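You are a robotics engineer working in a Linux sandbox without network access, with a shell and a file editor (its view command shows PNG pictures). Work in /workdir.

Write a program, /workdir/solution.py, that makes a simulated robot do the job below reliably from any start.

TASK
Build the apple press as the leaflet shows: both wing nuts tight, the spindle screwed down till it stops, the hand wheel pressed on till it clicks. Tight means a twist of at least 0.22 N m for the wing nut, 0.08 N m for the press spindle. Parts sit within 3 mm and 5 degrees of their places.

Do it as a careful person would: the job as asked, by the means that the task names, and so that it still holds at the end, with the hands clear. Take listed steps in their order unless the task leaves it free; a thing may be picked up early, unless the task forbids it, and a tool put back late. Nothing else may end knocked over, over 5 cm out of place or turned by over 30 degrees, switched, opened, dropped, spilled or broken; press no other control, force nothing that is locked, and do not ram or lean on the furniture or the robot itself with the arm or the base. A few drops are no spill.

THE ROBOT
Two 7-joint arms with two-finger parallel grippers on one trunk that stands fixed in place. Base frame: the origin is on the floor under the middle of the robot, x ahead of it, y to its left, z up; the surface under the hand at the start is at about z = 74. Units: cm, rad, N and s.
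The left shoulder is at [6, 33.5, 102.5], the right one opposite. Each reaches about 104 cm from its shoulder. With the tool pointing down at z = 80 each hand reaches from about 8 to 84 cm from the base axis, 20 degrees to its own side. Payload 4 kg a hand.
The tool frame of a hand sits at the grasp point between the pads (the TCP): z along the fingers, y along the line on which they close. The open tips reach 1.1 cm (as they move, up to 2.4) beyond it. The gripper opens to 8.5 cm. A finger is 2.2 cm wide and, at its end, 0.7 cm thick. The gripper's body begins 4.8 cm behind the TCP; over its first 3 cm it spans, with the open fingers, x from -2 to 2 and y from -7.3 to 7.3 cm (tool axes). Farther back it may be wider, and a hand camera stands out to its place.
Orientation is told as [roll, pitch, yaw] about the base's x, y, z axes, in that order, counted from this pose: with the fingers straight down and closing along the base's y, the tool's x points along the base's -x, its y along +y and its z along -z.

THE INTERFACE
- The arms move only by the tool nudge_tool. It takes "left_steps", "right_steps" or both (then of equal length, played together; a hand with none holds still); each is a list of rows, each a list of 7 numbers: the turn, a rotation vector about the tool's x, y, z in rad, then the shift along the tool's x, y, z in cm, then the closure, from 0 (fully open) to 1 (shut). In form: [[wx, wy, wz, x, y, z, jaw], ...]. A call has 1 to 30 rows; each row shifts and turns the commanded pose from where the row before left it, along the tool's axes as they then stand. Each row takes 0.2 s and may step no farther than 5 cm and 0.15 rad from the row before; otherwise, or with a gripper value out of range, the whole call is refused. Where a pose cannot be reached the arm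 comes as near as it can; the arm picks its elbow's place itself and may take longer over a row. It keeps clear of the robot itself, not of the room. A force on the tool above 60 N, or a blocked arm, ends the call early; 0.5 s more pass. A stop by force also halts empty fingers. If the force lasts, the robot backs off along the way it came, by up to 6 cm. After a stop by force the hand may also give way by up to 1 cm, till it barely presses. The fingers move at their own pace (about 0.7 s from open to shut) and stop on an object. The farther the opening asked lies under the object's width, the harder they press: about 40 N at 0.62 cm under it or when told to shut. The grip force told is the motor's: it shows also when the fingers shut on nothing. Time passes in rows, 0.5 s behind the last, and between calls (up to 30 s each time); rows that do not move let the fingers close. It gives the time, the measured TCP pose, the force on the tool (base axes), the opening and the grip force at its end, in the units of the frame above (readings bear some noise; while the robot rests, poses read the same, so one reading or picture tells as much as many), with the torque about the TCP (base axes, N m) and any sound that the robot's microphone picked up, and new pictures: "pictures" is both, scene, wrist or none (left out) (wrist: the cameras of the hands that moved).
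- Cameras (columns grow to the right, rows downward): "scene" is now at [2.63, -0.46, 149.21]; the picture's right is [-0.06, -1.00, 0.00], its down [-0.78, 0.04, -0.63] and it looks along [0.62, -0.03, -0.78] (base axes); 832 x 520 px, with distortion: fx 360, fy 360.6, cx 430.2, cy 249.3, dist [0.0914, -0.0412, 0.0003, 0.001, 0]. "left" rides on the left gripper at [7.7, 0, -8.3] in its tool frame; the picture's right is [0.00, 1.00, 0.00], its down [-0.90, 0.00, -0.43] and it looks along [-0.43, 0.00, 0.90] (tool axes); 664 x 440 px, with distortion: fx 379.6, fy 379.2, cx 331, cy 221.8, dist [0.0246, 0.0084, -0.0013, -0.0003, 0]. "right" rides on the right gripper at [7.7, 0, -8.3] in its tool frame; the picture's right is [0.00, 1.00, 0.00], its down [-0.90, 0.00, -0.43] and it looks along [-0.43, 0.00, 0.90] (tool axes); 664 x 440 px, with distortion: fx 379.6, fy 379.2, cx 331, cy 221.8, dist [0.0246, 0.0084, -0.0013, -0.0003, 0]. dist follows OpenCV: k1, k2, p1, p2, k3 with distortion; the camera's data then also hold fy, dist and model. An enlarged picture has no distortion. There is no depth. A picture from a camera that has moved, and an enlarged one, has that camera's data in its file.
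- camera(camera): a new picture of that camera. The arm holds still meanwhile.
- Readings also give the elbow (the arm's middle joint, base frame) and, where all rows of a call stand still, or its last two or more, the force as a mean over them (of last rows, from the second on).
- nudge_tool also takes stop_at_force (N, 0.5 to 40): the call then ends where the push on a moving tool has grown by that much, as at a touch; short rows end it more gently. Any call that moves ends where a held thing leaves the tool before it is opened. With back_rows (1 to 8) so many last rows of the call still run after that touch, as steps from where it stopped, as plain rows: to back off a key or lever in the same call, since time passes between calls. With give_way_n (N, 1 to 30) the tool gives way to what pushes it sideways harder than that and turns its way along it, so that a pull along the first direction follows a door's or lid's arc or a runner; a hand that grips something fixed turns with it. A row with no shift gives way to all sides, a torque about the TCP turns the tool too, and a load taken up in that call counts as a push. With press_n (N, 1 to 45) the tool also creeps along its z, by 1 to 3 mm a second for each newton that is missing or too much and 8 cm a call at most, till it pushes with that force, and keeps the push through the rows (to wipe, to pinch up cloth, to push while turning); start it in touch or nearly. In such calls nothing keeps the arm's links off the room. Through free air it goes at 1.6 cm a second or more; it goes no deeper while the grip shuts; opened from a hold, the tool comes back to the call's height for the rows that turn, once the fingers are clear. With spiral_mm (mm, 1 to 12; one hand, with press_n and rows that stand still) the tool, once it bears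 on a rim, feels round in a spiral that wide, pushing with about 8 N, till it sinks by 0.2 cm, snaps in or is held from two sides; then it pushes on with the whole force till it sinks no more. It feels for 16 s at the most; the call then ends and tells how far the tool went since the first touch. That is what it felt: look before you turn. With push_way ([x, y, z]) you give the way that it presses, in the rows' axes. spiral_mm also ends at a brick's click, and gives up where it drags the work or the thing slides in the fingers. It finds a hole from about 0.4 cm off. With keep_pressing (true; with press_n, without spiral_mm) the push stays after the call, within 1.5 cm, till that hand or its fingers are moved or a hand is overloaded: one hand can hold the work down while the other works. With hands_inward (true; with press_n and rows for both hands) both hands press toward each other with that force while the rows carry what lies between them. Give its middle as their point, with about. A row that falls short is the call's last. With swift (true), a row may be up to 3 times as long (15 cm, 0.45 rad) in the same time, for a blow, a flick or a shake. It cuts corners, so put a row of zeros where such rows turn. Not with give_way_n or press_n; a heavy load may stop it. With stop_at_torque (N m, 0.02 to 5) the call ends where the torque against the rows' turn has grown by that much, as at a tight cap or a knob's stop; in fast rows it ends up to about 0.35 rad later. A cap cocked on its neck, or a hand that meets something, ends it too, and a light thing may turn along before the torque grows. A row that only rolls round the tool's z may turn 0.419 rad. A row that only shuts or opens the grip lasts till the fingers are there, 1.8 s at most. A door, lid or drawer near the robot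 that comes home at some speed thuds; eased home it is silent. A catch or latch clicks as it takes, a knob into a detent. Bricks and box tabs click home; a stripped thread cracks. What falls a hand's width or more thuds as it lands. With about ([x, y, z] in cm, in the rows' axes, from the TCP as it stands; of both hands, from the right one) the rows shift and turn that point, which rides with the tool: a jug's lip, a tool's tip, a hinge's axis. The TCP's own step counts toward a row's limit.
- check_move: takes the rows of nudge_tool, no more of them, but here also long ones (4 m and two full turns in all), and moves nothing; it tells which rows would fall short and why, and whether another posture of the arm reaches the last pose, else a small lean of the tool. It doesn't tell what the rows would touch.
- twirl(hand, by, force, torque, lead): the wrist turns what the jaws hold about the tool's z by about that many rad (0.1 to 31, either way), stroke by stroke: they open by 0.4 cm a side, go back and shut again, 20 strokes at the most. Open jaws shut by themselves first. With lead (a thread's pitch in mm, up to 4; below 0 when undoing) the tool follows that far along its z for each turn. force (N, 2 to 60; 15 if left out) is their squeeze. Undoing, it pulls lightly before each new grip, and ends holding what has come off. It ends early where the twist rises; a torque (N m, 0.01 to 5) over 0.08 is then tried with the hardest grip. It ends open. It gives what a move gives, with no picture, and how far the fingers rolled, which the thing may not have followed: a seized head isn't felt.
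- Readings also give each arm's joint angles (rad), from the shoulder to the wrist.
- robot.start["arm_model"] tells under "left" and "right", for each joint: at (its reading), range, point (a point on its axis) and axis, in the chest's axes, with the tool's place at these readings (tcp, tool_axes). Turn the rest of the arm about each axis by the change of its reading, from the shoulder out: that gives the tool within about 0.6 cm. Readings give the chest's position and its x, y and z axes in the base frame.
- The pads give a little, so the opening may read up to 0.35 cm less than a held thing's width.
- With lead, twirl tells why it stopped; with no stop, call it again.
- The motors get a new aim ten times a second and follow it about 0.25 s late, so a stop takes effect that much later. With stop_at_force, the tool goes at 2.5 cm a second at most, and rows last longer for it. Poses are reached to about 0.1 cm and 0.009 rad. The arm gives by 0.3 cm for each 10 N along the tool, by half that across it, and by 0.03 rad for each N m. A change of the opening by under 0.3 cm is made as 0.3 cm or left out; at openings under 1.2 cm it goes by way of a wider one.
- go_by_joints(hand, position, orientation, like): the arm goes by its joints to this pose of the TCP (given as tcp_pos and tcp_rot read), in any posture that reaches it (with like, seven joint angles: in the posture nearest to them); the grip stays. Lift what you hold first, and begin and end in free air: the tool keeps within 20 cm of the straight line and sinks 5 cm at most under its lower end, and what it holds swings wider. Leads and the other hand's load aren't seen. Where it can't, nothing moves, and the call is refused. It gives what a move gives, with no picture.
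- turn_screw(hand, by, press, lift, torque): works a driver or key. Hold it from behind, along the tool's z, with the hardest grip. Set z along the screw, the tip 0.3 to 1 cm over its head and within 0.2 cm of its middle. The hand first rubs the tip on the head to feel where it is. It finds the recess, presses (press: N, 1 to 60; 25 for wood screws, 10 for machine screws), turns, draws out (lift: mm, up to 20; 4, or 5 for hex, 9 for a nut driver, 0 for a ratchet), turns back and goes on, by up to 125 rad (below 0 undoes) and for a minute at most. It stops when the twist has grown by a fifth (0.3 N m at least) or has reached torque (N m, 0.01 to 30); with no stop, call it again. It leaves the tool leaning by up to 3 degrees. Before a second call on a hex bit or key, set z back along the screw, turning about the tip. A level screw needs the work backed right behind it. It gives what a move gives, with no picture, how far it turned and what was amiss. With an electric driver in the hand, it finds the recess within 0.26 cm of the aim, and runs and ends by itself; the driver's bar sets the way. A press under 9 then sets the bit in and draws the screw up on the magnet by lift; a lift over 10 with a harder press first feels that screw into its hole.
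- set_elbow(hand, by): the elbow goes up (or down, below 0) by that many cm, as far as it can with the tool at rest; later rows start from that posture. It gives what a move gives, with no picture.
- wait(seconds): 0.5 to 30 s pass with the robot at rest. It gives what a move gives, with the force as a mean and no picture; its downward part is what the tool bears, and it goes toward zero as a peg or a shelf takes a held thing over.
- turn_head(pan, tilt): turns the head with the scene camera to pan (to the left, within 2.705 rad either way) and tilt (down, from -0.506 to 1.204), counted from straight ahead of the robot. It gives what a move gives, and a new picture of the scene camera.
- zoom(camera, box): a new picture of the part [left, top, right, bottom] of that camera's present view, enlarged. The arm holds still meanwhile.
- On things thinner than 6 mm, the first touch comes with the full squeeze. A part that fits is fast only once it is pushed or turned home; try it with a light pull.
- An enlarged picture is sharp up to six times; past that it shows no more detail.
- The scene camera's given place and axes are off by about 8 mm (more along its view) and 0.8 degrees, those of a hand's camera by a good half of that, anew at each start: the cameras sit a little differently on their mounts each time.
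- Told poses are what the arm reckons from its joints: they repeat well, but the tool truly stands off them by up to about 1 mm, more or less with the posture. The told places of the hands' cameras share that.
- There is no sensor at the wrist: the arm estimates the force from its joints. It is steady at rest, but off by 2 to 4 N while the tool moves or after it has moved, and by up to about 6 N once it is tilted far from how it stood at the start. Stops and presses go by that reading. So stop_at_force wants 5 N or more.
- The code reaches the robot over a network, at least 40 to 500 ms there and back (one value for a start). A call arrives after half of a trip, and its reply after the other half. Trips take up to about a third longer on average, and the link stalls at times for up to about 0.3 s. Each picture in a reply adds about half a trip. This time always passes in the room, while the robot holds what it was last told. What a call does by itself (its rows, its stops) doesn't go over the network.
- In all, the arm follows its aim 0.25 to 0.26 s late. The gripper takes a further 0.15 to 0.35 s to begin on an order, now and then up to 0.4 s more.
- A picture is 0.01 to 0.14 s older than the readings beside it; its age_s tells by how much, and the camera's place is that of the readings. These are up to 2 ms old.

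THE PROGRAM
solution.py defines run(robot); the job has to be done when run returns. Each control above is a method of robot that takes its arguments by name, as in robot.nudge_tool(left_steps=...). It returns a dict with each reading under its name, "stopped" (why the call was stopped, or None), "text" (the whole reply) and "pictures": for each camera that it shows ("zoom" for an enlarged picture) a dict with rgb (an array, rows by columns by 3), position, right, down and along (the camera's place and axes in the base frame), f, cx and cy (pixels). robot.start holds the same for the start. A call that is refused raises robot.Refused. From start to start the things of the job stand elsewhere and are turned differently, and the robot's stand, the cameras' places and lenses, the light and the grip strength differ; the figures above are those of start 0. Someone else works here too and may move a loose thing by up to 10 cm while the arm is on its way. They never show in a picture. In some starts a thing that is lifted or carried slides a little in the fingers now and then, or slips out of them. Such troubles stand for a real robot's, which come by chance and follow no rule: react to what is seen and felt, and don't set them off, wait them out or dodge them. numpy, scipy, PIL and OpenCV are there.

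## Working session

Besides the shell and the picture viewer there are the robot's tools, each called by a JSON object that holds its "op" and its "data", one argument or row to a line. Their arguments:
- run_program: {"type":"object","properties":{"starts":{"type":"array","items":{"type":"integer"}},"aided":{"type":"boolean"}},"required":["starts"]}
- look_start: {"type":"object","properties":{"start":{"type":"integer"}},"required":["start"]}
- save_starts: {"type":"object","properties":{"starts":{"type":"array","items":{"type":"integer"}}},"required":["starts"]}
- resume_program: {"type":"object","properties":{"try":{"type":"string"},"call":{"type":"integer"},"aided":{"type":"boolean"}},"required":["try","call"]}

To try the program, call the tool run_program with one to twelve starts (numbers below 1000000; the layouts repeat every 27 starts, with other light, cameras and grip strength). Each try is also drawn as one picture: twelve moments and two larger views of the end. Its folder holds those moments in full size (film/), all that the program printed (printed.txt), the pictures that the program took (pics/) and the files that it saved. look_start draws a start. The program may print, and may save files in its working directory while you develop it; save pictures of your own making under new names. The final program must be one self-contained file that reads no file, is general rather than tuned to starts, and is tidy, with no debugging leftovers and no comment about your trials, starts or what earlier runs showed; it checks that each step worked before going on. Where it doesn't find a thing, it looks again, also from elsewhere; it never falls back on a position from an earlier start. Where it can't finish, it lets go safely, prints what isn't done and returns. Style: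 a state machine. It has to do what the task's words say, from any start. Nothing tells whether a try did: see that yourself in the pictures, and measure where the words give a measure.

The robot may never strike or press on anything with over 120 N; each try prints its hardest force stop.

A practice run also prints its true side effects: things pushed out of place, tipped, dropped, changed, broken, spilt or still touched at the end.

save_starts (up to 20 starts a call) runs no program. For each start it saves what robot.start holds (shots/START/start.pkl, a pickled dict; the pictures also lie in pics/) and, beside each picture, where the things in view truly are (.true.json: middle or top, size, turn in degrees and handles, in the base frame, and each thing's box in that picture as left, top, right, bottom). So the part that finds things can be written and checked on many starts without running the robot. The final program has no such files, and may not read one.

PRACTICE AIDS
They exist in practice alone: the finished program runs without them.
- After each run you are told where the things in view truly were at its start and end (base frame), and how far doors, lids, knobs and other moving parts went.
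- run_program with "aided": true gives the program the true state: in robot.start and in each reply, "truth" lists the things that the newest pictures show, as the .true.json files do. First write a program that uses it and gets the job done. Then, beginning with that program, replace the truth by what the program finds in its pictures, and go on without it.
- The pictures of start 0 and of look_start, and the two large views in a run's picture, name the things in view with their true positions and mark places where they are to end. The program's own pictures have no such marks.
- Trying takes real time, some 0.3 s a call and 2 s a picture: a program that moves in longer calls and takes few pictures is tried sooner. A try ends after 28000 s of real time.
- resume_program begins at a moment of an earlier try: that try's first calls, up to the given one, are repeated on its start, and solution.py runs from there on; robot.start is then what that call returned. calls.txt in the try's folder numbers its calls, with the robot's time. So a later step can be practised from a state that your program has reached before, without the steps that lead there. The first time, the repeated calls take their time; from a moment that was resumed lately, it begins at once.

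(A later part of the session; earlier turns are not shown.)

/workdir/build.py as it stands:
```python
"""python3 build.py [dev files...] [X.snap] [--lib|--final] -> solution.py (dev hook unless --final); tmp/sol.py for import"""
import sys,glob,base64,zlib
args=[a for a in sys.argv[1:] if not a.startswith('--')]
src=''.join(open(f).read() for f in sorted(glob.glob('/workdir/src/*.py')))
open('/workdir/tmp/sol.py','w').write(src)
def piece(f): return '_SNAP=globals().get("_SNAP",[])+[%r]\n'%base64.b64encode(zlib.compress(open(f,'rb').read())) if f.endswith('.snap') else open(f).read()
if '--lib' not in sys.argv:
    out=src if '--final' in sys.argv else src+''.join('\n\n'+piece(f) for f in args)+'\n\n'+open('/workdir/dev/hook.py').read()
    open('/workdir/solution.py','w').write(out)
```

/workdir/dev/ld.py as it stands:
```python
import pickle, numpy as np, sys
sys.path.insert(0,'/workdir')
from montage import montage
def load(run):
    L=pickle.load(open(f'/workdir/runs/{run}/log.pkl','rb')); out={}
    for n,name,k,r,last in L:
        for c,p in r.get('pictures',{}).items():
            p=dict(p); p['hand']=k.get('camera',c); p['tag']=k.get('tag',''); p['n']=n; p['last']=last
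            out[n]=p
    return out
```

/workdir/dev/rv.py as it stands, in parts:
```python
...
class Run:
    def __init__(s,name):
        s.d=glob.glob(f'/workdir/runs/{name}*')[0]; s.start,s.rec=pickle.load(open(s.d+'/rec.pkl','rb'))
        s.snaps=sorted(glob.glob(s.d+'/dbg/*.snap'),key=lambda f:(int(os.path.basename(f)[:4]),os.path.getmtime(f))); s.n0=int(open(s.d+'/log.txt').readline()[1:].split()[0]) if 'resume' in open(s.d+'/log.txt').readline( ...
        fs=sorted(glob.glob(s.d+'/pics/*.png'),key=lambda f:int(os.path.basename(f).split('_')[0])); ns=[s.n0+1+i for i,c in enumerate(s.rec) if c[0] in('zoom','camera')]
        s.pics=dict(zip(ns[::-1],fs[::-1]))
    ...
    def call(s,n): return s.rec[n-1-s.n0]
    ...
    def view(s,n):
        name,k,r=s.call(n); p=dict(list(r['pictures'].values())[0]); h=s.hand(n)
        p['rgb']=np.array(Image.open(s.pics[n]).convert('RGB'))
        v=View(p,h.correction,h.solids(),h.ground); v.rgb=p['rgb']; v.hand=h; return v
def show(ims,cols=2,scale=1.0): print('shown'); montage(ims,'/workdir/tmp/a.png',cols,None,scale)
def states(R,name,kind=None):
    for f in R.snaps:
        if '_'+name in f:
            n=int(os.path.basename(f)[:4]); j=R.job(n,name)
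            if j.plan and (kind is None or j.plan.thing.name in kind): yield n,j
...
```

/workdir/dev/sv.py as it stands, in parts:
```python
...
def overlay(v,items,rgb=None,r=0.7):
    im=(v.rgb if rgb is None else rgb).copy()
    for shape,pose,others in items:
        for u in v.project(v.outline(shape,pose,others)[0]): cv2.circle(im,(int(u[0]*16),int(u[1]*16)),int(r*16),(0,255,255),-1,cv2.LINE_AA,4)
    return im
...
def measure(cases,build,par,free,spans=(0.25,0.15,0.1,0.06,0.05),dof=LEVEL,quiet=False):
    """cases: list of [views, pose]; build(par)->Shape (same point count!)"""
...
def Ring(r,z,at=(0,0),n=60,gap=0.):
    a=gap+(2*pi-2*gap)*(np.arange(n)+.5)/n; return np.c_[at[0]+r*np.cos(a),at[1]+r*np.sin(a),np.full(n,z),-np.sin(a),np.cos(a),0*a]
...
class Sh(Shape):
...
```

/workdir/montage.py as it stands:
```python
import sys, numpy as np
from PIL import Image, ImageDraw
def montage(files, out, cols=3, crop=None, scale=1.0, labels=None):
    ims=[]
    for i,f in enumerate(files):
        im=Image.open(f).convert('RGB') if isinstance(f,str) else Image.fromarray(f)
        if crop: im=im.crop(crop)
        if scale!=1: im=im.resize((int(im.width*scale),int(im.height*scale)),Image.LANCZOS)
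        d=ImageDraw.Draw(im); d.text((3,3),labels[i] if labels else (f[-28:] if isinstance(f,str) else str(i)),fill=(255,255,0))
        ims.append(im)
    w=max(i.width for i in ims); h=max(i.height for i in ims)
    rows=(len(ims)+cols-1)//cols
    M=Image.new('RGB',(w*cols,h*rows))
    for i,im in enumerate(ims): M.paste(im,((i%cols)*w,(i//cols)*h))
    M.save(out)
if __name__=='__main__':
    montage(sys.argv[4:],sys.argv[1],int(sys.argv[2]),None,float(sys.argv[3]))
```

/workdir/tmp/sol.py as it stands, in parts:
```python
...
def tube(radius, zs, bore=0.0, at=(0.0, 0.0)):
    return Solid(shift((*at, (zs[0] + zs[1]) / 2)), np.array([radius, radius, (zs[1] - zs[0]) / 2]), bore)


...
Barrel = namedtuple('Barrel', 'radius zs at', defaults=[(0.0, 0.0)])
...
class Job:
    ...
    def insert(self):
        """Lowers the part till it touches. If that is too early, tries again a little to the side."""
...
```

```bash
cd /workdir
cat > dev/brief.py <<'E'
import sys,glob,re
# one line per move; python3 dev/brief.py NNN[_startS] [from call] [to call]
lo,hi=[int(a) for a in sys.argv[2:4]]+[0,10**6][len(sys.argv[2:4]):]
for d in sorted(glob.glob('/workdir/runs/%s*'%sys.argv[1])):
    print('#',d.split('/')[-1]); line=''; best={}
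    for l in open(d+'/log.txt'):
        l=re.sub(' +',' ',l.strip()).replace('[ ','[').replace(' ]',']'); l=re.sub(r'(\d\.\d\d)\d',r'\1',l); n=l.split(']')[0][1:].split(' ')[0]; t=l.split('] ',1)[-1]
        if n.isdigit() and not lo<=int(n)<=hi: continue
        if t.startswith('== PLAN'): print(line); w=t.split(); line='%s %s%s %s'%(n,w[3][:3],'*' if 'STAGE' in t else '',[x for x in w if x in('left','right')][0][0].upper())+'/'.join(t.split('lean ')[1].split()[:2]); fast=0
        elif t.startswith('match'):
            w=t.split()
            if not globals().get('fast'): line+=' %s%s'%(w[1][0],w[3][1:])
        elif t.startswith('reach'): fast=1; line+=' {'+' '.join(t.split()[1:4])+'}'
        elif t.startswith('turn'): line+=' %.2f'%float(t.split(']')[0].split()[-1])
        elif t.startswith('twist'): pass
        elif t.startswith('truth'): line+=' T'+t[t.index('['):t.index(']')+1]+'t'+t.split('tilt ')[1].split()[0]
        elif t.startswith('insert d'): line+=' i%.2f'%float(t.split(']')[0].split()[-1])
        elif t.startswith(('find','grasp','insert','survey','cpu','choose','END','>> recover')) or 'FORCE' in t and 'heard' not in t: pass
        elif 'torque' in t: line+=' tq'
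        else: line+=' |'+n+' '+t.replace('; the commanded pose is now the measured one','')[:130]
    print(line)
E
python3 dev/brief.py 020_start5 | cut -c1-900; python3 dev/brief.py 020_start25 | cut -c1-700
```

```text
# 020_start5
 |15 >> survey
32 cup R8/8 c.00 c.94 c.92 b.74 i-0.09 c.98 T[-0.01 -0.03 0.]t0
51 pan* R0/0 p.89 p.89 p.87 i-0.04 p.87 T[-0.03 -0.02 0.06]t0
69 pan R15/15 p.91 p.84 p.74 b.82 i-0.04 p.86 T[-0.06 0.11 0.]t0
89 sta L28/28 s.80 s.96 s.65 p.86 i0.10 s.63 T[0.07 0.09 0.]t0
108 sta L12/12 s.82 s.90 s.92 p.71 i-0.10 s.66 T[-0.23 -0.02 0.]t1
128 sta L4/4 s.84 s.94 s.79 p.62 i0.06 s.91 T[-0.22 0.08 0.]t0
148 sta L15/15 s.82 s.94 s.90 p.66 i-0.08 s.94 T[-0.11 -0.15 0.]t0
168 sta L12/12 s.88 s.98 s.88 p.84 i-0.06 s.92 T[-0.09 0.16 0.]t0
187 sta L8/8 s.82 s.91 s.75 p.67 i-0.05 s.93 T[-0.33 0.12 0.]t0
207 sta L0/0 s.85 s.82 s.77 p.69 |220 !! TROUBLE in insert : the stave did not touch down s.79 i-0.13 s.76 T[-0.07 -0.14 0.05]t0
232 sta L0/0 s.89 s.82 s.69 p.67 i0.00 s.90 T[-0.23 -0.13 0.]t1
250 sta L4/4 s.90 s.89 s.61 p.74 i-0.02 s.90 T[-0.13 0.2 0.]t0
268 sta L0/0 s.94 s.84 s.70 p.77 i-0.15 s.91 T[-0.15 -0.26 0.]t0
286 sta L0/0 s.82 s.88 s.62 p.70 i-0.00 s.80 T[0.09 0.12 0.]t0
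306 hoo L0/0 h.97 h.96 h.90 p.56 i-0.06 h.86 T[0.09 0.04 0.]t0
326 pla L15/15 p.91 p.75 p.88 h.84 |343 !! TROUBLE in insert : the plate did not touch down |347 <nudge_tool> heard: thud|stopped in row 13 (left hand): the held thing left the tool F [-1.1 1.4 -0.7] T [-0.36 -0.2 -0.19] |347 !! TROUBLE in carry : the left hand was stopped on its way |349 >> search
355 pla L28/28 p.88 p.86 p.91 h.90 i-0.05 p.65 T[0.09 0.15 -0.05]t0
375 bea L22/22 b.99 b.94 b.81 b.74 i-0.11 b.86 T[0.17 -0.04 0.05]t0
395 nut R22/68 n.85 n.93 n.88 b.77 i0.07 n.87 T[-0.10 10.13 -2.75]t0 {left lean 8} 21.07 21.00 20.93 20.86 20.75 20.65 20.57 20.53 20.47 20.40 20.33 20.27 tq |538 <nudge_tool> stopped in row 2 (left hand): the held thing left the tool F [-0.1 1.6 -2.2] T [-0.32 -0.05 -0.17] |539 <nudge_tool> stopped in row 1 (left hand): the held thing left the tool F [-0.2 1.6 -2.2] T [-0.31 -0.06 -0.17] 20.30 tq |549 <nudge_tool> stopped in row 2 (left hand): the held thing left the tool F [1.5 1.3 -0.7] T [-0.37 0.16 -0.17] |550 <nudge_tool> stopped in row 2 (left hand): the held thing left the tool F [0.1 0.7 -1.3] T [-0.37 -0.06 0.12] |552 <nudge_tool> stopped in row 2 (left hand): the held thing left the tool F [-2.7 0.4 -3.2] T [-0.23 -0.37 -0.22] 20.22 tq |565 <nudge_tool> stopped in row 2 (left hand): the held thing left the tool F [-1.1 -0.1 -1.6] T [-0.09 -0.15 -0.11] 20.26
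566 nut R22/68 n.86 n.89 n.92 b.71 i0.04 n.91 T[-0.21 0.13 0.05]t0 {left lean 0} 20.93 20.96 20.98 20.95 20.89 20.81 20.75 20.69 20.63 20.56 20.50 20.43 tq |716 <nudge_tool> stopped in row 2 (left hand): the held thing left the tool F [-0.5 0.9 -1.5] T [-0.13 -0.14 -0.29] |720 <nudge_tool> stopped in row 2 (left hand): the held thing left the tool F [0.5 1.6 -2.2] T [-0.34 0.01 -0.19] |721 <nudge_tool> stopped in row 1 (left hand): the held thing left the tool F [0. 1.2 -1.2] T [-0.21 -0.06 -0.12] 20.32 tq |740 <nudge_tool> stopped in row 2 (left hand): the held thing left the tool F [-0.6 -0.1 -1.1] T [-0.12 -0.12 -0.08] 20.34 tq |755 <nudge_tool> stopped in row 2 (left hand): the held thing left the tool F [-1.1 0.3 -0.8] T [-0.18 -0.2 -0.03] 20.14
756 spi R22/60 s.53 s.55 s.69 b.90 i-0.46 s.65 T[-0.07 -0.01 -3.26]t0 s.60 {left lean 22} 17.49 17.42 17.34 17.35 17.24 17.18 17.16 17.14 17.10 tq 17.10 17.00 16.96 16.92 16.91 16.83 16.80 16.75 16.72 16.68 16.65 16.61 16.56 16.54 tq 16.47
973 whe R28/28 w.00 w.95 w.70 s.44 i0.88 w.88 T[-0.08 -0.02 -5.42]t0 |1001 <nudge_tool> heard: snap F [-8.1 2.9 35.] T [0. -0.23 -0.05] w.40 |1005 !! TROUBLE in press_wheel : the wheel did not click w.45 |1015 !! TROUBLE in press_wheel : the wheel did not click w.45 |1025 !! TROUBLE in press_wheel : the wheel did not click w.48 |1035 !! TROUBLE in press_wheel : the wheel did not click w.49 |1045 !! TROUBLE in press_wheel : the wheel did not click w.51 |1055 !! TROUBLE in press_wheel : the wheel did not click w.49 |1065 !! TROUBLE in press_wheel : the wheel did not click w.52 |1075 !! TROUBLE in press_wheel : the wheel did not click |1076 >> finish
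# 020_start25
 |16 >> survey
33 cup R0/0 c.99 c.99 c.97 b.76 i-0.04 c.71 T[-0.03 -0.07 0.]t0
52 pan R15/15 p.95 p.95 |61 <nudge_tool> stopped in row 4 (right hand): the held thing left the tool F [1.7 2.7 -2.4] T [-0.11 0.15 0.08] |61 !! TROUBLE in carry : the right hand was stopped on its way |63 >> search
69 pan R22/22 p.87 p.88 p.92 b.84 i-0.01 p.91 T[-0.09 0.02 0.]t0
88 sta* L18/18 s.94 s.96 s.71 p.82 i0.13 s.92 T[-0.13 0.15 -0.12]t0
107 sta R27/28 s.99 s.95 s.97 p.87 i0.18 s.72 T[-0.11 -0.06 0.]t0
124 sta R12/12 s.86 s.94 s.86 p.80 i0.04 s.92 T[-0.05 -0.09 0.]t0
142 sta L12/12 s.99 s.94 s.86 p.90 i-0.04 s.55 T[-0.25 -0.01 0.]t0
162 sta* L18/18 s.94 s.99 s.58 p.80 i0.19 s.93 T[-0.12 0.10 -0.17]t0
181 sta L45/46 s.98 s.94 s.97 p.81 i0.82 s.80 T[-0.03 0.12 0.]t0
200 sta* L18/18 s.89 s.99 s.84 p.75 i0.06 s.89 T[-0.15 0.03 -0.06]t1
219 sta L51/52 s.89 s.95 s.88 p.00 i0.84 s.81 T[-0.25 0.04 0.]t0
235 sta L22/22 s.94 s.99 s.64 p.87 i-0.00 s.95 T[-0.16 0.07 0.]t0
254 sta L15/15 s.96 s.97 s.78 p.83 i-0.10 s.61 T[-0.29 -0.04 0.]t1
272 sta L15/15 s.94 s.96 s.77 p.73 i-0.15 s.88 T[-0.11 0.05 0.]t0
290 sta L8/8 s.98 s.92 s.87 p.79 i0.09 s.94 T[-0.06 0.03 0.]t0
308 sta L15/15 s.97 s.99 s.80 p.77 i0.01 s.84 T[-0.10 0.13 0.]t0
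326 hoo L34/34 h.00 h.99 h.91 p.77 i0.15 h.83 T[-0.07 0.02 0.]t0
347 pla L34/34 p.89 p.87 p.89 h.78 i-0.00 p.51 T[-0.01 0.06 -0.05]t0
368 bea R46/46 b.00 b.00 b.80 b.77 i0.06 b.77 T[0.01 -0.25 0.05]t0
390 nut R22/68 n.87 n.91 n.93 b.91 i0.20 n.89 T[0.16 -0.15 0.05]t0 {right lean 8} 20.80 20.84 20.93 20.86 20.78 20.79 20.73 20.63 20.34 20.57 20.47 20.42 tq |536 <nudge_tool> stopped in row 2 (right hand): the held thing left the tool F [0.6 2. -0.7] T [-0.33 0.18 -0.02] 20.34 tq |547 <nudge_tool> stopped in row 2 (right hand): the held thing left the tool F [1.6 1.4 -0.4] T [-0.16 0.3 0.08] |559 <nudge_tool> stopped in row 2 (right hand): the held thing left the tool F [1.4 3.5 1.3] T [-0.53 0.32 0.11] 20.29 tq |572 <nudge_tool> stopped in row 2 (right hand): the held thing left the tool F [0.5 2.3 0.4] T [-0.21 0.11 0.05] 20.15 tq |585 <nudge_tool> stopped in row 2 (right hand): the held t
599 nut R22/68 n.85 n.92 n.92 b.85 i0.19 n.91 T[-0.03 -10.35 -2.75]t0 {left lean 8} |624 !! TROUBLE in turn_nut : the nut is not seen where it should be |625 >> search |632 >> survey
649 nut L22/68 n.14 |653 !! TROUBLE in approach : the nut is not seen where it should be |654 >> search
661 nut* L34/34 n.07 |664 !! TROUBLE in approach : the nut is not seen where it should be |665 >> search
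672 nut L64/26 n.11 |675 !! TROUBLE in approach : the nut is not seen where it should be |676 >> search
683 nut* L40/40 n.11 |686 !! TROUBLE in approach : the nut is not seen where it should be |687 >> search
694 nut* L58/58 n.08 |697 !! TROUBLE in approach : the nut is not seen where it should be |698 >> search
705 nut* L46/46 n.17 |708 !! TROUBLE in approach : the nut is not seen where it should be |709 >> search
716 nut* L52/52 n.34 n.12 |722 !! TROUBLE in grasp : the nut is not between the fingers |724 >> finish
```

```bash
cd /workdir && sed -n '/^\[52[0-9]/,/^\[626/p' runs/020_start25/log.txt | grep -v "match nut" | sed 's/; the commanded pose is now the measured one//; s/  */ /g' | cut -c1-190 | tail -62; grep "^\[62[0-4]" runs/020_start25/log.txt | cut -c1-150
```

```text
[580 1030] <nudge_tool> stopped in row 11 (right hand): the torque grew by the amount asked F [ 0.4 -0.7 0.2] T [-0.08 0.12 0.58]
[581 1031] twist 0.520 F [1.6 0.5 0.4] sq 17.200 q6 1.51 q7 0.43
[583 1033] twist 0.670 F [ 1.2 -0.9 0.8] sq 21.100 q6 1.52 q7 0.47
[584 1034] twist 0.560 F [ 1.1 -0.5 0. ] sq 20.100 q6 1.52 q7 0.48
[585 1036] <nudge_tool> stopped in row 2 (right hand): the held thing left the tool F [ 0.3 1.2 -0.4] T [-0.23 0.07 0.01]
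[586 1037] turn_nut 16 at [ 0.05 -10.216 20.164] cpu 1
[592 1043] twist 0.140 F [ 1.8 0.8 -0.1] sq 0.200 q6 1.52 q7 -0.17
[593 1046] <nudge_tool> stopped in row 11 (right hand): the torque grew by the amount asked F [ 1.1 1.9 -0.5] T [-0.33 0.21 0.67]
[594 1047] twist 0.670 F [ 1.2 2.2 -0.7] sq 17.100 q6 1.52 q7 0.47
[596 1049] twist 0.830 F [1.9 1.8 0.7] sq 20.700 q6 1.52 q7 0.52
[597 1050] twist 0.740 F [1.1 2. 0.1] sq 20.600 q6 1.52 q7 0.53
[598 1052] <nudge_tool> stopped in row 2 (right hand): the held thing left the tool F [ 0.5 2.6 -0.1] T [-0.34 0.22 -0.05]
[599 1053] turn_nut 17 at [ 0.054 -10.23 20.177] cpu 1
[599 1053] == PLAN 16 nut [ 54.26 -11.477 74.75 ] right w 4.0 cost 1.8 lean 22 68 
[608 1068] grasp gap 4.000 sq 41.000 F [-0.2 0.4 -1.8] cpu 0
[612 1076] match beam sup 0.85 n 27 d [ 0.1 -0.201 0. ] deg [0. 0. 0.]
[614 1080] <nudge_tool> stopped in row 10 (right hand): FORCE F [0.7 3.9 1.6] T [-0.31 0.02 -0.33]
[616 1084] <nudge_tool> stopped in row 13 (right hand): FORCE F [0.3 4.5 0.4] T [-0.18 0.2 -0.5 ]
[616 1084] insert d [ 0.07 -0.137 0.198] deg [-0.1 -0.3 0.1] cpu 0
[621 1090] truth cross beam [ -0.034 -10.358 -2.75 ] -90.000 tilt 0 [92.4, 94.4]
[623 1100] reach_nut left lean 8 cpu 0
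[624 1100] !! TROUBLE in turn_nut : the nut is not seen where it should be
[624 1100] >> recover
[625 1102] >> search
[632 1109] find nut None
[632 1109] >> survey
[649 1134] find nut (array([53.114, 70.043, 74.75 ]), -131, array([0., 1., 0.]))
[649 1134] == PLAN 16 nut [53.114 70.043 74.75 ] left w 4.0 cost 1.7 lean 22 68 
[653 1145] !! TROUBLE in approach : the nut is not seen where it should be
[653 1145] >> recover
[654 1146] >> search
[661 1157] find nut (array([68.686, 77.926, 74.75 ]), 35, array([0., 1., 0.]))
[661 1157] == PLAN 16 nut [68.686 77.926 74.75 ] left w 3.3 cost 7.8 lean 34 34 STAGE
[664 1166] !! TROUBLE in approach : the nut is not seen where it should be
[664 1166] >> recover
[665 1167] >> search
[672 1176] find nut (array([85.89 , 82.539, 74.75 ]), -40, array([0., 1., 0.]))
[672 1176] == PLAN 16 nut [85.89 82.539 74.75 ] left w 4.0 cost 1.9 lean 64 26 
[675 1181] !! TROUBLE in approach : the nut is not seen where it should be
[675 1181] >> recover
[676 1182] >> search
[683 1192] find nut (array([72.348, 78.14 , 74.75 ]), -144, array([0., 1., 0.]))
[683 1192] == PLAN 16 nut [72.348 78.14 74.75 ] left w 3.3 cost 8.2 lean 40 40 STAGE
[686 1202] !! TROUBLE in approach : the nut is not seen where it should be
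[686 1202] >> recover
[687 1203] >> search
[694 1213] find nut (array([86.387, 78.382, 74.75 ]), -171, array([0., 1., 0.]))
[694 1213] == PLAN 16 nut [86.387 78.382 74.75 ] left w 3.3 cost 9.0 lean 58 58 STAGE
[697 1221] !! TROUBLE in approach : the nut is not seen where it should be
[697 1221] >> recover
[698 1222] >> search
[705 1231] find nut (array([68.581, 84.881, 74.75 ]), 34, array([0., 1., 0.]))
[705 1231] == PLAN 16 nut [68.581 84.881 74.75 ] left w 3.3 cost 8.1 lean 46 46 STAGE
[708 1241] !! TROUBLE in approach : the nut is not seen where it should be
[708 1241] >> recover
[709 1243] >> search
[716 1253] find nut (array([84.776, 82.117, 74.75 ]), -161, array([0., 1., 0.]))
[716 1253] == PLAN 16 nut [84.776 82.117 74.75 ] left w 2.2 cost 9.6 lean 52 52 STAGE
[722 1264] !! TROUBLE in grasp : the nut is not between the fingers
[722 1264] >> recover
[724 1268] >> finish
[726 1274] cpu 105.118
[621 1090]    match nut sup 0.91 n 430 d [ 0.05  -0.127  0.207] deg [-0.2 -0.1  0.2]
[621 1090]    truth cross beam [ -0.034 -10.358  -2.75 ] -90.000 tilt 0 [92.4, 94.4]
[623 1100]    reach_nut left lean 8 cpu 0
[624 1100]    match nut sup 0.29 n 149 d [-0.092 -0.095  0.033] deg [  0.    0.  -10.9]
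[624 1100]    match nut sup 0.14 n 189 d [-0.009  0.007  0.003] deg [ 0.   0.  -4.9]
[624 1100]    match nut sup 0.18 n 164 d [-0.049 -0.027  0.012] deg [0.  0.  2.7]
[624 1100]    match nut sup 0.24 n 146 d [-0.013  0.02   0.01 ] deg [ 0.   0.  10.2]
[624 1100] !! TROUBLE in turn_nut : the nut is not seen where it should be
[624 1100] >> recover
```

```bash
cd /workdir && for s in 12 23; do python3 dev/brief.py 020_start$s 0 1500 | tail -n +2 | grep -v "^[0-9]* sta.*T\[.*t[01]$" | sed 's/|[0-9]* <nudge_tool> stopped in row [0-9]* ([a-z]* hand): the held thing left the tool F [^|]*T \[[^]]*\]/L/g' | cut -c1-1000; done
```

```text
 |16 >> survey
33 cup R8/8 c.99 c.99 c.93 b.53 i-0.02 c.99 T[0.00 0.01 0.]t0
52 pan R0/0 p.94 p.81 p.82 b.62 i-0.05 p.84 T[-0.17 -0.11 0.]t0
261 hoo L15/15 h.96 h.98 h.85 p.62 i-0.02 h.87 T[0.15 0.11 0.]t0
282 pla L22/22 p.91 p.83 p.86 h.82 i-0.07 p.56 T[0.13 0.01 -0.05]t0
303 bea R28/28 b.00 b.00 b.88 b.80 i-0.03 b.87 T[-0.01 -0.09 0.05]t0
324 nut R22/68 n.88 n.90 n.94 b.80 i0.07 n.88 T[0.00 0.00 0.05]t0 {right lean 0} 21.09 21.04 20.94 20.91 20.89 20.78 20.76 20.67 20.62 20.56 20.51 20.41 tq L L 20.40 tq L 20.38
497 nut L28/62 n.85 n.89 n.84 b.82 i0.15 n.77 T[-0.02 -9.99 -2.75]t0 {left lean 4} 20.87 20.93 20.91 20.87 20.80 20.75 20.72 20.62 20.59 20.51 20.43 20.40 tq L 20.37 tq L 20.28 tq L 20.17
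666 spi R22/60 s.58 s.68 s.73 b.86 i-0.44 s.66 T[-0.00 0.10 -3.26]t0 s.70 {right lean 22} 17.64 17.60 17.56 17.47 17.47 17.41 17.39 17.34 17.29 17.21 17.18 17.14 17.13 17.08 17.05 17.02 tq 17.07 16.92 16.91 16.87 16.82 16.81 16.75 16.73 tq 16.70 tq 16.68 tq 16.64 tq 16.62 tq 16.62 tq 16.62 tq 16.60 tq 16.61 tq 16.61 tq 16.63 tq 16.62 tq 16.62 tq 16.61 tq 16.61 tq 16.61 tq 16.61 tq 16.61 tq 16.62 tq 16.62 tq 16.63 tq 16.63 tq 16.61 tq 16.62 tq 16.62 tq 16.60 tq 16.61 tq 16.61 tq 16.61 tq 16.62 tq 16.60 tq 16.61 tq 16.62 tq 16.62 tq 16.63 tq 16.62 tq 16.63 |1170 !! TROUBLE in turn_spindle : the spindle does not come to a stop {right lean 22} tq 16.66 tq 16.63 tq 16.63 tq 16.63 tq 16.62 tq 16.63 tq 16.61 tq 16.63 tq 16.61 tq 16.61 tq 16.62 tq 16.62 tq 16.63 tq 16.62 tq 16.63 tq 16.63 tq 16.63 tq 16.62 tq 16.63 tq 16.64 tq 16.62 tq 16.60 tq 16.62 tq 16.63 tq 16.61 tq 16.61 tq 16.61 tq 16.63 tq 16.61 tq 16.64 tq 16.62 tq 16.62 tq 16.62 tq 16.63 tq 16.63 tq 16.62 tq 16.61 tq 16.62 tq 16.63 t
 |15 >> survey
32 cup R8/8 c.00 c.98 c.96 b.77 i-0.05 c.99 T[-0.03 0.07 0.]t0
53 pan R15/15 p.94 p.87 p.83 b.75 i0.03 p.90 T[0.09 -0.03 0.]t0
266 hoo L8/8 h.98 h.99 h.90 p.63 i-0.01 h.93 T[0.05 -0.13 0.]t0
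286 pla L15/15 p.84 p.81 p.91 h.82 i-0.06 p.64 T[-0.06 0.14 -0.05]t0
307 bea L28/28 b.00 b.94 b.93 b.76 i-0.14 b.82 T[-0.06 0.00 0.05]t0
327 nut L22/68 n.88 n.94 n.91 b.78 i0.10 n.86 T[-0.09 -0.09 0.05]t0 {left lean 8} 21.02 21.01 20.93 20.87 20.79 20.71 20.69 20.60 20.54 20.50 20.42 L 20.37 tq L L 20.35 tq L 20.34 tq L 20.40
509 nut R22/68 n.89 n.92 n.94 b.89 i0.18 n.91 T[-0.03 -10.09 -2.75]t0 {left lean 0} 21.11 21.00 20.95 20.87 20.84 20.80 20.71 20.66 20.57 20.57 20.47 20.43 tq L 20.32
664 spi* R15/15 s.51 s.58 s.77 i-0.14 s.44 T[3.76 13.55 1.88]t0
685 spi L22/60 s.55 s.55 s.74 b.52 i-0.45 s.65 T[-0.13 0.00 -3.26]t0 s.65 {left lean 22} 17.62 17.60 17.55 17.54 17.47 17.44 17.37 17.32 tq 17.31 17.23 17.18 17.16 17.10 17.11 17.08 17.01 tq 17.01 16.92 16.91 16.86 16.84 16.79 16.72 16.68 tq 16.69 tq 16.67 tq 16.62 tq 16.60 tq 16.61 tq 16.59 tq 16.60 tq 16.59 tq 16.61 tq 16.59 tq 16.60 tq 16.60 tq 16.60 tq 16.59 tq 16.57 tq 16.56 tq 16.57 tq 16.61 tq 16.61 tq 16.60 tq 16.59 tq 16.59 tq 16.58 tq 16.59 tq 16.60 tq 16.59 tq 16.59 tq 16.59 tq 16.61 tq 16.60 tq 16.61 tq 16.59 tq 16.59 tq 16.59 tq 16.62 tq 16.59 |1189 !! TROUBLE in turn_spindle : the spindle does not come to a stop {left lean 15} tq 16.68 tq 16.62 tq 16.63 tq 16.63 tq 16.63 tq 16.62 tq 16.62 tq 16.62 tq 16.62 tq 16.61 tq 16.62 tq 16.61 tq 16.62 tq 16.61 tq 16.61 tq 16.61 tq 16.61 tq 16.61 tq 16.62 tq 16.63 tq 16.63 tq 16.63 tq 16.63 tq 16.61 tq 16.63 tq 16.62 tq 16.61 tq 16.62 tq 16.62 tq 16.60 tq 16.63 tq 16.63 tq 16.60 tq 16.61 tq 16.61 tq 16.61 tq 16.60 tq 16.62
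```

```bash
cd /workdir && cat > tmp/t.py <<'E'
import sys; sys.path.insert(0,'/workdir/dev')
from rv import *
R=Run('020_start25')
for n in range(616,626):
    name,k,r=R.call(n); side=k.get('camera') or ('left' if 'left_steps' in k else 'right')
    t=[q for q in r.get('truth') or [] if q['name']=='cross beam']
    print(n,name,side,len(k.get(side+'_steps',[])),r.get('clock'),r.get(side+'_tcp_pos'),r.get(side+'_contact_force'),r.get(side+'_joint angles'),r.get(side+'_elbow'),t and t[0]['centre'])
show([R.view(n).rgb for n in (621,624)])
E
python3 build.py --lib; rm -f tmp/a.png; python3 tmp/t.py; grep "twist\|torque grew" runs/020_start23/log.txt | awk -F'[][ ]+' '$2>850 && $2<1000' | sed 's/  */ /g; s/<nudge_tool> stopped in//; s/(.*asked//' | cut -c1-100 | head -42
```

```text
616 nudge_tool right 13 1084.5 [70.64, 9.6, 97.15] [0.3, 4.5, 0.4] [0.489, 0.859, -0.461, 1.606, 2.253, 0.843, -2.297] [34.18, -18.59, 130.22] [72.4, -0.1, 93.4]
617 nudge_tool right 2 1085.9 [70.65, 9.72, 97.14] [0.2, 4.1, -0.4] [0.49, 0.857, -0.461, 1.599, 2.238, 0.833, -2.285] [34.19, -18.69, 130.3] [72.4, -0.1, 93.4]
618 nudge_tool right 5 1087.5 [67.97, 8.96, 98.27] [2.2, 4.4, -0.6] [0.494, 0.803, -0.48, 1.684, 2.229, 0.871, -2.311] [32.73, -19.29, 131.92] [72.4, -0.1, 93.4]
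619 zoom right 0 None None None None None [72.4, -0.1, 93.4]
620 nudge_tool right 3 1089.8 [62.59, 7.61, 100.46] [0.8, 3.4, 0.6] [0.511, 0.696, -0.518, 1.836, 2.178, 0.941, -2.346] [29.6, -20.39, 135.0] [72.4, -0.1, 93.4]
621 zoom right 0 None None None None None [72.4, -0.1, 93.4]
622 nudge_tool right 23 1095.7 [42.28, -51.14, 110.64] [2.3, 1.9, -1.1] [-0.997, -0.08, -0.412, 1.831, -0.178, 0.956, 0.365] [3.6, -30.3, 144.39] [72.4, -0.1, 93.4]
623 nudge_tool left 16 1099.6 [72.18, 10.44, 100.29] [2.4, 0.8, -0.9] [0.368, 0.958, 0.176, 0.476, -0.147, 1.573, 0.04] [38.4, 21.09, 126.6] [72.4, -0.1, 93.4]
624 zoom left 0 None None None None None [72.4, -0.1, 93.4]
625 nudge_tool left 5 1102.0 [71.78, 10.47, 103.28] [2.0, -0.1, -3.1] [0.354, 0.979, 0.173, 0.333, -0.154, 1.698, 0.028] [39.0, 21.41, 125.9] [72.4, -0.1, 93.4]
shown
[852 1751] twist 0.120 F [-3.1 -2.4 3.9] sq 38.100 q6 1.24 q7 1.03
[860 1767] twist -0.090 F [ 0.1 -3.8 3.7] sq 31.600 q6 1.22 q7 1.03
[868 1782] twist 0.050 F [ 0. -5.8 3.1] sq 31.200 q6 1.22 q7 1.03
[876 1797] twist 0.090 F [-2.8 -3.8 3.5] sq 31.400 q6 1.23 q7 1.03
[884 1813] twist 0.100 F [-3.2 -3.5 1.4] sq 38.600 q6 1.22 q7 1.02
[892 1829] twist 0.090 F [-1.2 -4.5 2.9] sq 31.300 q6 1.23 q7 1.02
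[900 1845] twist 0.090 F [-2.9 -4.4 2.6] sq 37.800 q6 1.23 q7 1.02
[907 1859]  row 10 ; the commanded pose is now the measured one F [-1.8 -1.6 0.8] T [ 0.08 -0.14 0.0
[908 1860] twist 0.080 F [-1.8 -1.4 0.8] sq 38.400 q6 0.92 q7 0.27
[915 1872]  row 4 ; the commanded pose is now the measured one F [-0.6 -0.7 1.3] T [-0.04 -0.08 -0.1
[916 1874] twist -0.100 F [-1. -0.7 1.4] sq 35.800 q6 0.95 q7 -0.49
[923 1885]  row 2 ; the commanded pose is now the measured one F [ 0.7 -0.4 1.1] T [ 0.05 -0.11 -0.0
[924 1886] twist -0.040 F [1.7 0.1 1.1] sq 37.500 q6 1.01 q7 -0.70
[931 1898]  row 3 ; the commanded pose is now the measured one F [-0.4 -0.6 1.6] T [-0.17 -0.08 -0.0
[932 1899] twist -0.040 F [-0.3 -0.4 1.6] sq 35.800 q6 0.94 q7 -0.51
[939 1911]  row 2 ; the commanded pose is now the measured one F [1.3 1. 0.6] T [-0.18 -0.06 -0.07]
[940 1912] twist -0.090 F [2.6 0.2 0.2] sq 36.600 q6 1.02 q7 -0.72
[947 1923]  row 4 ; the commanded pose is now the measured one F [-2.1 -0.6 1.5] T [ 0. -0.07 0.14]
[948 1925] twist 0.110 F [-1.6 -0.8 1.5] sq 36.200 q6 0.94 q7 -0.46
[955 1936]  row 3 ; the commanded pose is now the measured one F [-0.8 0.9 3. ] T [-0.03 -0.02 -0.02
[956 1937] twist -0.060 F [-0.7 0.3 2.2] sq 38.000 q6 1.02 q7 -0.70
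[963 1948]  row 4 ; the commanded pose is now the measured one F [-0.9 -0.5 1.4] T [ 0.04 -0.09 -0.0
[964 1949] twist -0.030 F [-0.9 -0.3 1.4] sq 37.000 q6 0.94 q7 -0.44
[971 1960]  row 2 ; the commanded pose is now the measured one F [-0.4 0.3 1.4] T [ 0.04 -0.07 -0.11
[972 1962] twist -0.140 F [-0.5 -0.3 0.5] sq 37.900 q6 1.03 q7 -0.72
[979 1973]  row 4 ; the commanded pose is now the measured one F [-1.3 0.4 2.2] T [-0.11 -0.02 -0.11
[980 1974] twist -0.110 F [-1.4 0.8 2.1] sq 36.900 q6 0.94 q7 -0.48
[987 1986]  row 3 ; the commanded pose is now the measured one F [-1.3 1.1 1.2] T [-0.11 -0.09 -0.06
[988 1988] twist -0.080 F [-1.3 -0.1 1.2] sq 35.700 q6 0.95 q7 -0.50
[995 1998]  row 3 ; the commanded pose is now the measured one F [0.1 0.6 1.5] T [-0.3 0.02 0.02]
[996 2000] twist -0.020 F [ 0.8 -0.1 0.8] sq 37.200 q6 1.01 q7 -0.70
```

View /workdir/tmp/a.png

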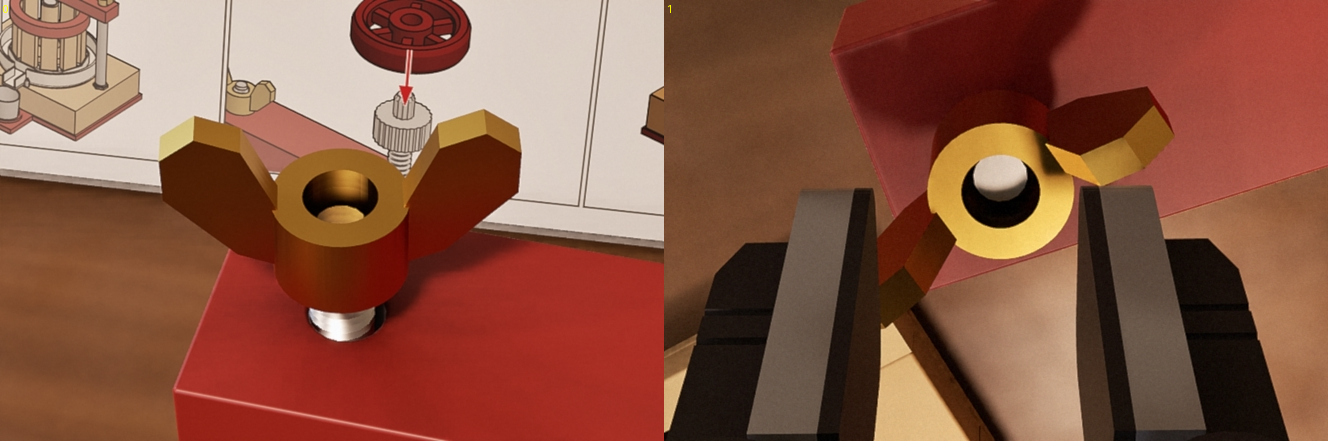

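```bash
cd /workdir && cat > tmp/t.py <<'E'
import sys; sys.path.insert(0,'/workdir/dev')
from rv import *
R=Run('020_start25'); last=None
for n in range(500,727):
    name,k,r=R.call(n); side=k.get('camera') or ('left' if 'left_steps' in k else 'right')
    t=[q for q in r.get('truth') or [] if q['name']=='cross beam']
    if t and t[0]['centre']!=last: last=t[0]['centre']; print(n,name,last)
for n in range(625,727):
    name,k,r=R.call(n); side='left' if 'left_steps' in k else 'right'
    if name=='nudge_tool' and (np.abs(r[side+'_contact_force']).max()>5 or n in range(640,652)): print(n,side,len(k[side+'_steps']),r[side+'_tcp_pos'],r[side+'_contact_force'],r[side+'_elbow'])
E
python3 tmp/t.py; ls runs/020_start5/dbg/*.jpg | awk -F/ '{print $4}' | tr '\n' ' ' | grep -o "07[5-9][0-9].jpg\|09[6-9][0-9].jpg\|100[0-9].jpg" | tr '\n' ' '; grep -A14 "== PLAN 18" runs/020_start5/log.txt | cut -c1-140;  grep "^\[\(99[0-9]\|100[0-5]\)" runs/020_start5/log.txt | cut -c1-160
```

```text
500 nudge_tool [72.4, -0.1, 93.4]
633 nudge_tool [73.1, 1.7, 93.4]
641 left 10 [42.72, 51.1, 110.29] [1.7, 0.6, 0.3] [0.97, 37.4, 144.0]
642 right 5 [45.23, -51.25, 101.71] [0.4, 1.9, -2.4] [7.71, -37.2, 144.31]
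644 right 7 [71.28, -51.23, 101.59] [2.0, 0.8, -0.7] [28.02, -45.39, 136.1]
646 right 9 [71.24, -16.31, 101.68] [0.6, 0.6, -0.7] [29.92, -28.0, 136.82]
648 right 7 [45.22, -16.21, 101.64] [0.7, 0.9, 0.2] [9.29, -32.1, 144.41]
650 right 10 [42.41, -51.09, 110.55] [0.1, 2.5, 0.3] [2.11, -33.1, 144.39]
651 left 18 [49.21, 73.38, 87.96] [1.0, 0.7, -0.2] [37.0, 50.8, 124.69]
0760.jpg 0763.jpg 0769.jpg 0774.jpg 0776.jpg 0779.jpg 0781.jpg 0783.jpg 0789.jpg 0791.jpg 0797.jpg 0799.jpg 0965.jpg 0967.jpg 0977.jpg 0980.jpg 0986.jpg 0993.jpg 0995.jpg 1005.jpg [973 1872] == PLAN 18 wheel [ 75.261 -27.283  74.   ] right w 5.7 cost 1.0 lean 28 28 
[977 1882]    match wheel sup 1.00 n 70 d [ 0.08  -0.013 -0.02 ] deg [0. 0. 0.]
[980 1887]    match wheel sup 0.95 n 66 d [-0.006  0.031 -0.042] deg [ 0.  0. -0.]
[982 1891]    grasp gap 5.680 sq 38.000 F [-0.2 -1.4 -1.6] cpu 0
[986 1898]    match wheel sup 0.70 n 67 d [ 0.071 -0.04   0.052] deg [ 0.7 -1.1  0.1]
[986 1898]    match spindle sup 0.44 n 78 d [-0.03  -0.024  0.   ] deg [0. 0. 0.]
[988 1903]   <nudge_tool> stopped in row 13 (right hand): FORCE F [-1.   1.  -0.7] T [-0.15  0.1   0.04]
[990 1906]   <nudge_tool> stopped in row 8 (right hand): FORCE F [-1.2  2.8 -1.2] T [-0.24 -0.11 -0.08]
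[990 1906]    insert d [0.094 0.033 0.882] deg [0.2 0.2 0. ] cpu 0
[995 1912]    match wheel sup 0.88 n 108 d [ 0.012 -0.041  0.603] deg [0.1 0.9 0. ]
[995 1912]    truth cross beam [-0.083 -0.027 -5.42 ] -90.000 tilt 0 [92.4, 94.4]
[998 1926]   <nudge_tool> stopped in row 15 (left hand): FORCE F [-3.5  1.2 -0.8] T [-0.16 -0.56 -0.03]
[1001 1933]   <nudge_tool> heard: snap F [-8.1  2.9 35. ] T [ 0.   -0.23 -0.05]
[1005 1939]    match wheel sup 0.40 n 47 d [-0.041 -0.006 -0.402] deg [0. 0. 0.]
[1005 1939] !! TROUBLE in press_wheel : the wheel did not click
[990 1906]   <nudge_tool> stopped in row 8 (right hand): FORCE F [-1.2  2.8 -1.2] T [-0.24 -0.11 -0.08]
[990 1906]    insert d [0.094 0.033 0.882] deg [0.2 0.2 0. ] cpu 0
[995 1912]    match wheel sup 0.88 n 108 d [ 0.012 -0.041  0.603] deg [0.1 0.9 0. ]
[995 1912]    truth cross beam [-0.083 -0.027 -5.42 ] -90.000 tilt 0 [92.4, 94.4]
[998 1926]   <nudge_tool> stopped in row 15 (left hand): FORCE F [-3.5  1.2 -0.8] T [-0.16 -0.56 -0.03]
[1001 1933]   <nudge_tool> heard: snap F [-8.1  2.9 35. ] T [ 0.   -0.23 -0.05]
[1005 1939]    match wheel sup 0.40 n 47 d [-0.041 -0.006 -0.402] deg [0. 0. 0.]
[1005 1939] !! TROUBLE in press_wheel : the wheel did not click
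[1005 1939] >> recover
```

```bash
cd /workdir && cat > tmp/t.py <<'E'
import sys; sys.path.insert(0,'/workdir/dev')
from rv import *
R=Run('020_start25'); last=None
for n in range(625,634):
    name,k,r=R.call(n); side='left' if 'left_steps' in k else 'right'
    t=[q for q in r.get('truth') or [] if q['name']=='cross beam']
    if name=='nudge_tool': print(n,side,len(k[side+'_steps']),r[side+'_tcp_pos'],r[side+'_tcp_rot'],r[side+'_contact_force'],r[side+'_joint angles'],r[side+'_finger_gap'],t and t[0]['centre'])
    else: print(n,name,t and t[0]['centre'])
ims=[R.view(n).rgb for n in range(626,633) if R.call(n)[0]=='camera']
ims+=[cv2.imread('/workdir/runs/020_start5/dbg/%04d.jpg'%n)[...,::-1] for n in (760,769,776,967,995,1005)]
show(ims,3,0.7)
E
rm -f tmp/a.png; python3 tmp/t.py
```

```text
625 left 5 [71.78, 10.47, 103.28] [0.001, 0.134, 2.815] [2.0, -0.1, -3.1] [0.354, 0.979, 0.173, 0.333, -0.154, 1.698, 0.028] 1.96 [72.4, -0.1, 93.4]
626 left 4 [62.04, 3.31, 98.25] [0.002, 0.433, -3.135] [2.4, 1.3, -0.7] [0.841, 0.593, 0.408, 1.374, -0.007, 0.836, -0.541] 8.51 [72.4, -0.1, 93.4]
627 camera [72.4, -0.1, 93.4]
628 left 4 [62.08, 17.34, 98.18] [0.002, 0.433, -3.138] [2.4, 0.3, -0.1] [0.585, 0.447, 0.353, 1.614, -0.042, 0.689, -0.274] 8.51 [72.4, -0.1, 93.4]
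629 camera [72.4, -0.1, 93.4]
630 left 4 [74.17, 10.38, 103.11] [-0.004, 0.431, -3.135] [2.2, 1.5, -0.5] [0.525, 0.747, 0.33, 0.911, -0.093, 1.1, -0.309] 8.51 [72.4, -0.1, 93.4]
631 left 3 [74.14, 10.28, 98.2] [-0.004, 0.433, -3.136] [1.5, 2.2, -1.0] [0.538, 0.768, 0.323, 1.033, -0.091, 0.958, -0.316] 8.51 [72.4, -0.1, 93.4]
632 camera [72.4, -0.1, 93.4]
633 left 17 [45.54, 51.03, 101.32] [-0.007, 0.435, -3.136] [1.4, -0.4, -0.2] [-0.372, 0.098, 0.243, 1.972, -0.387, 0.744, 0.846] 8.51 [73.1, 1.7, 93.4]
shown
```

View /workdir/tmp/a.png

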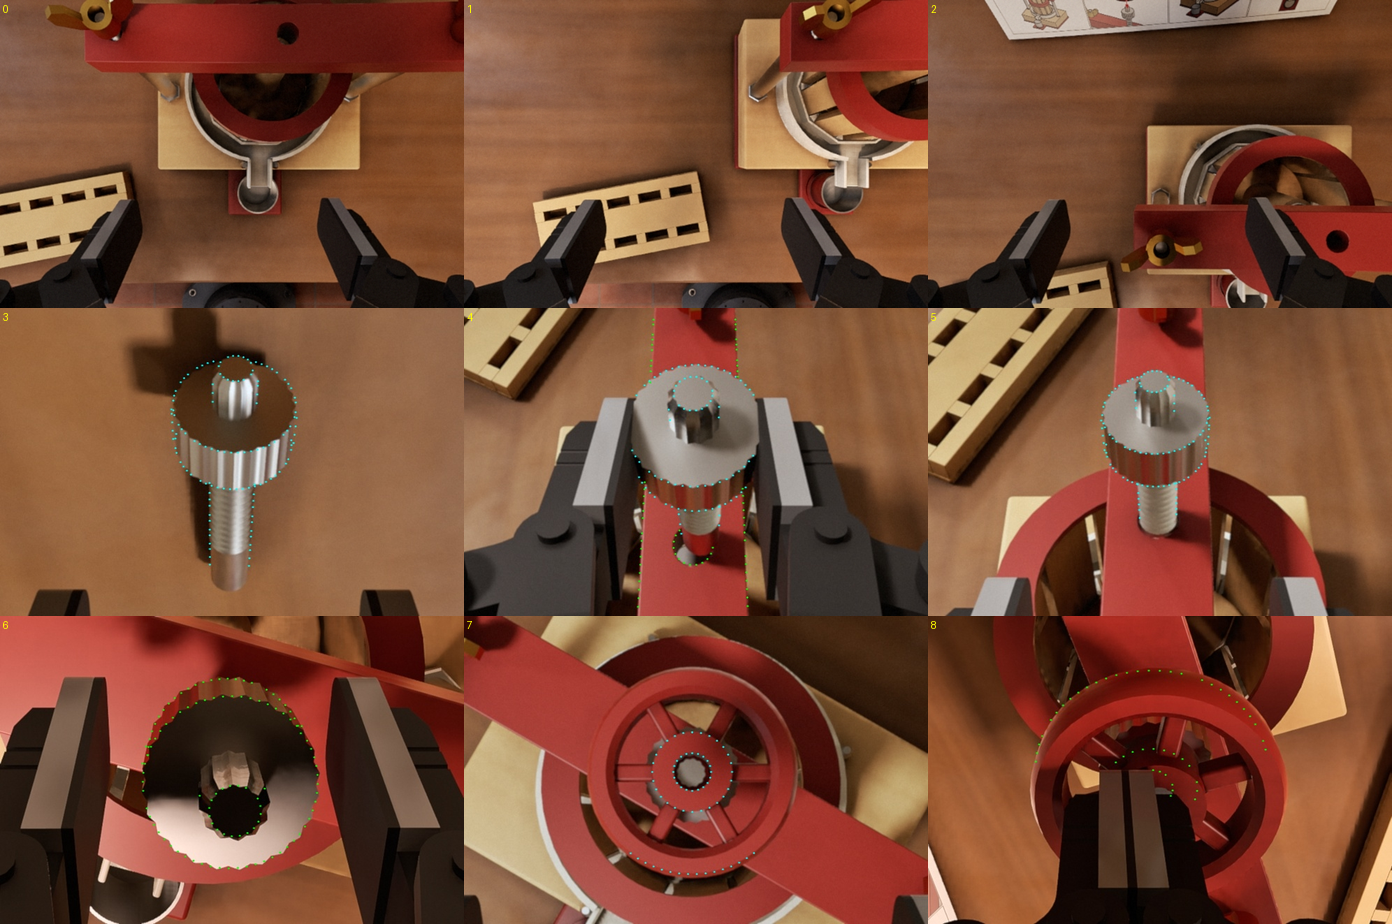

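```bash
cd /workdir && cat > tmp/t.py <<'E'
import sys; sys.path.insert(0,'/workdir/dev')
from rv import *
cases=[];wc=[]
for s in (5,12,23):
    R=Run('020_start%d'%s)
    for n,j in states(R,'grasp',('spindle',)):
        m=n+1
        while R.call(m)[0]!='zoom': m+=1
        cases.append([[R.view(n),R.view(m)],j.plan.thing.pose])
    for n,j in states(R,'grasp',('wheel',)):
        m=n+1
        while R.call(m)[0]!='zoom': m+=1
        wc.append([[R.view(n),R.view(m)],j.plan.thing.pose])
def build(p):
    return Sh([tube(p['rp']-.03,(p['t0'],2.6)),tube(.56,(2.6,6.4)),tube(p['k']-.05,(6.4,p['c'])),tube(p['pg']-.05,(p['c'],p['top']))],
      [Ring(p['k'],6.4),Ring(p['k'],p['c']),Ring(p['rt'],p['top'],n=24),Ring(p['r0'],p['t0'],n=24)],
      [Barrel(p['rp'],(0.3,2.2)),Barrel(p['rs'],(2.9,6.3)),Barrel(p['kb'],(6.45,7.75)),Barrel(p['pg'],(7.9,8.7))])
par=dict(rp=.5,t0=-.2,k=1.43,c=7.82,pg=.51,top=9.02,rt=.38,r0=.42,rs=.59,kb=1.47)
dof=np.eye(6)
par,poses=measure(cases,build,par,list(par),dof=np.diag([1,1,1,.2,.2,.2]))
for T in poses: print(T[2,3]-74,T[2,:3])
show([overlay(v,[(build(par),T,[])]) for (V,_),T in zip(cases,poses) for v in V][:4],2,1)
E
rm -f tmp/a.png; python3 tmp/t.py
```

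```text
Traceback (most recent call last):
  File "/workdir/tmp/t.py", line 20, in <module>
    par,poses=measure(cases,build,par,list(par),dof=np.diag([1,1,1,.2,.2,.2]))
              ~~~~~~~^^^^^^^^^^^^^^^^^^^^^^^^^^^^^^^^^^^^^^^^^^^^^^^^^^^^^^^^^
  File "/workdir/dev/sv.py", line 50, in measure
    x0=x.copy(); x=least_squares(res,x,loss='cauchy',f_scale=0.6,max_nfev=8).x
                   ~~~~~~~~~~~~~^^^^^^^^^^^^^^^^^^^^^^^^^^^^^^^^^^^^^^^^^^^^
  File "/workdir/dev/sv.py", line 48, in res
    T=pose(x,i); R.append(((v.project(apply(T,s.outline(apply(inverse(T),v.eye))[m,:3]))-e)*n).sum(1)*c)
                                              ~~~~~~~~~^^^^^^^^^^^^^^^^^^^^^^^^^
  File "/workdir/dev/sv.py", line 65, in outline
    t=eye[:2]-b.at; sp=acos(min(1,b.radius/hypot(*t)))
                       ~~~~^^^^^^^^^^^^^^^^^^^^^^^^^^^
ValueError: math domain error
```

View /workdir/tmp/a.png

```text
The path /workdir/tmp/a.png does not exist. Please provide a valid path.
```

```bash
cd /workdir && sed -i 's/sp=acos(min(1,b.radius/sp=acos(min(1,abs(b.radius)/' dev/sv.py && sed -i 's/dof=np.diag(\[1,1,1,.2,.2,.2\]))/dof=np.diag([1,1,.1,.01,.01,.2]),spans=(0.15,0.1,0.06,0.05))/' tmp/t.py && rm -f tmp/a.png; python3 tmp/t.py
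```

```text
{'rp': 0.559, 't0': -0.093, 'k': 1.41, 'c': 7.817, 'pg': 0.521, 'top': 9.019, 'rt': 0.383, 'r0': 0.561, 'rs': 0.596, 'kb': 1.434} med 0.51
0.5594615733054411 [-0.     0.992  0.123]
0.6092454102437159 [-0.     0.993  0.121]
0.5701254028250844 [0.    0.993 0.116]
0.5551836472597103 [0.    0.992 0.127]
shown
```

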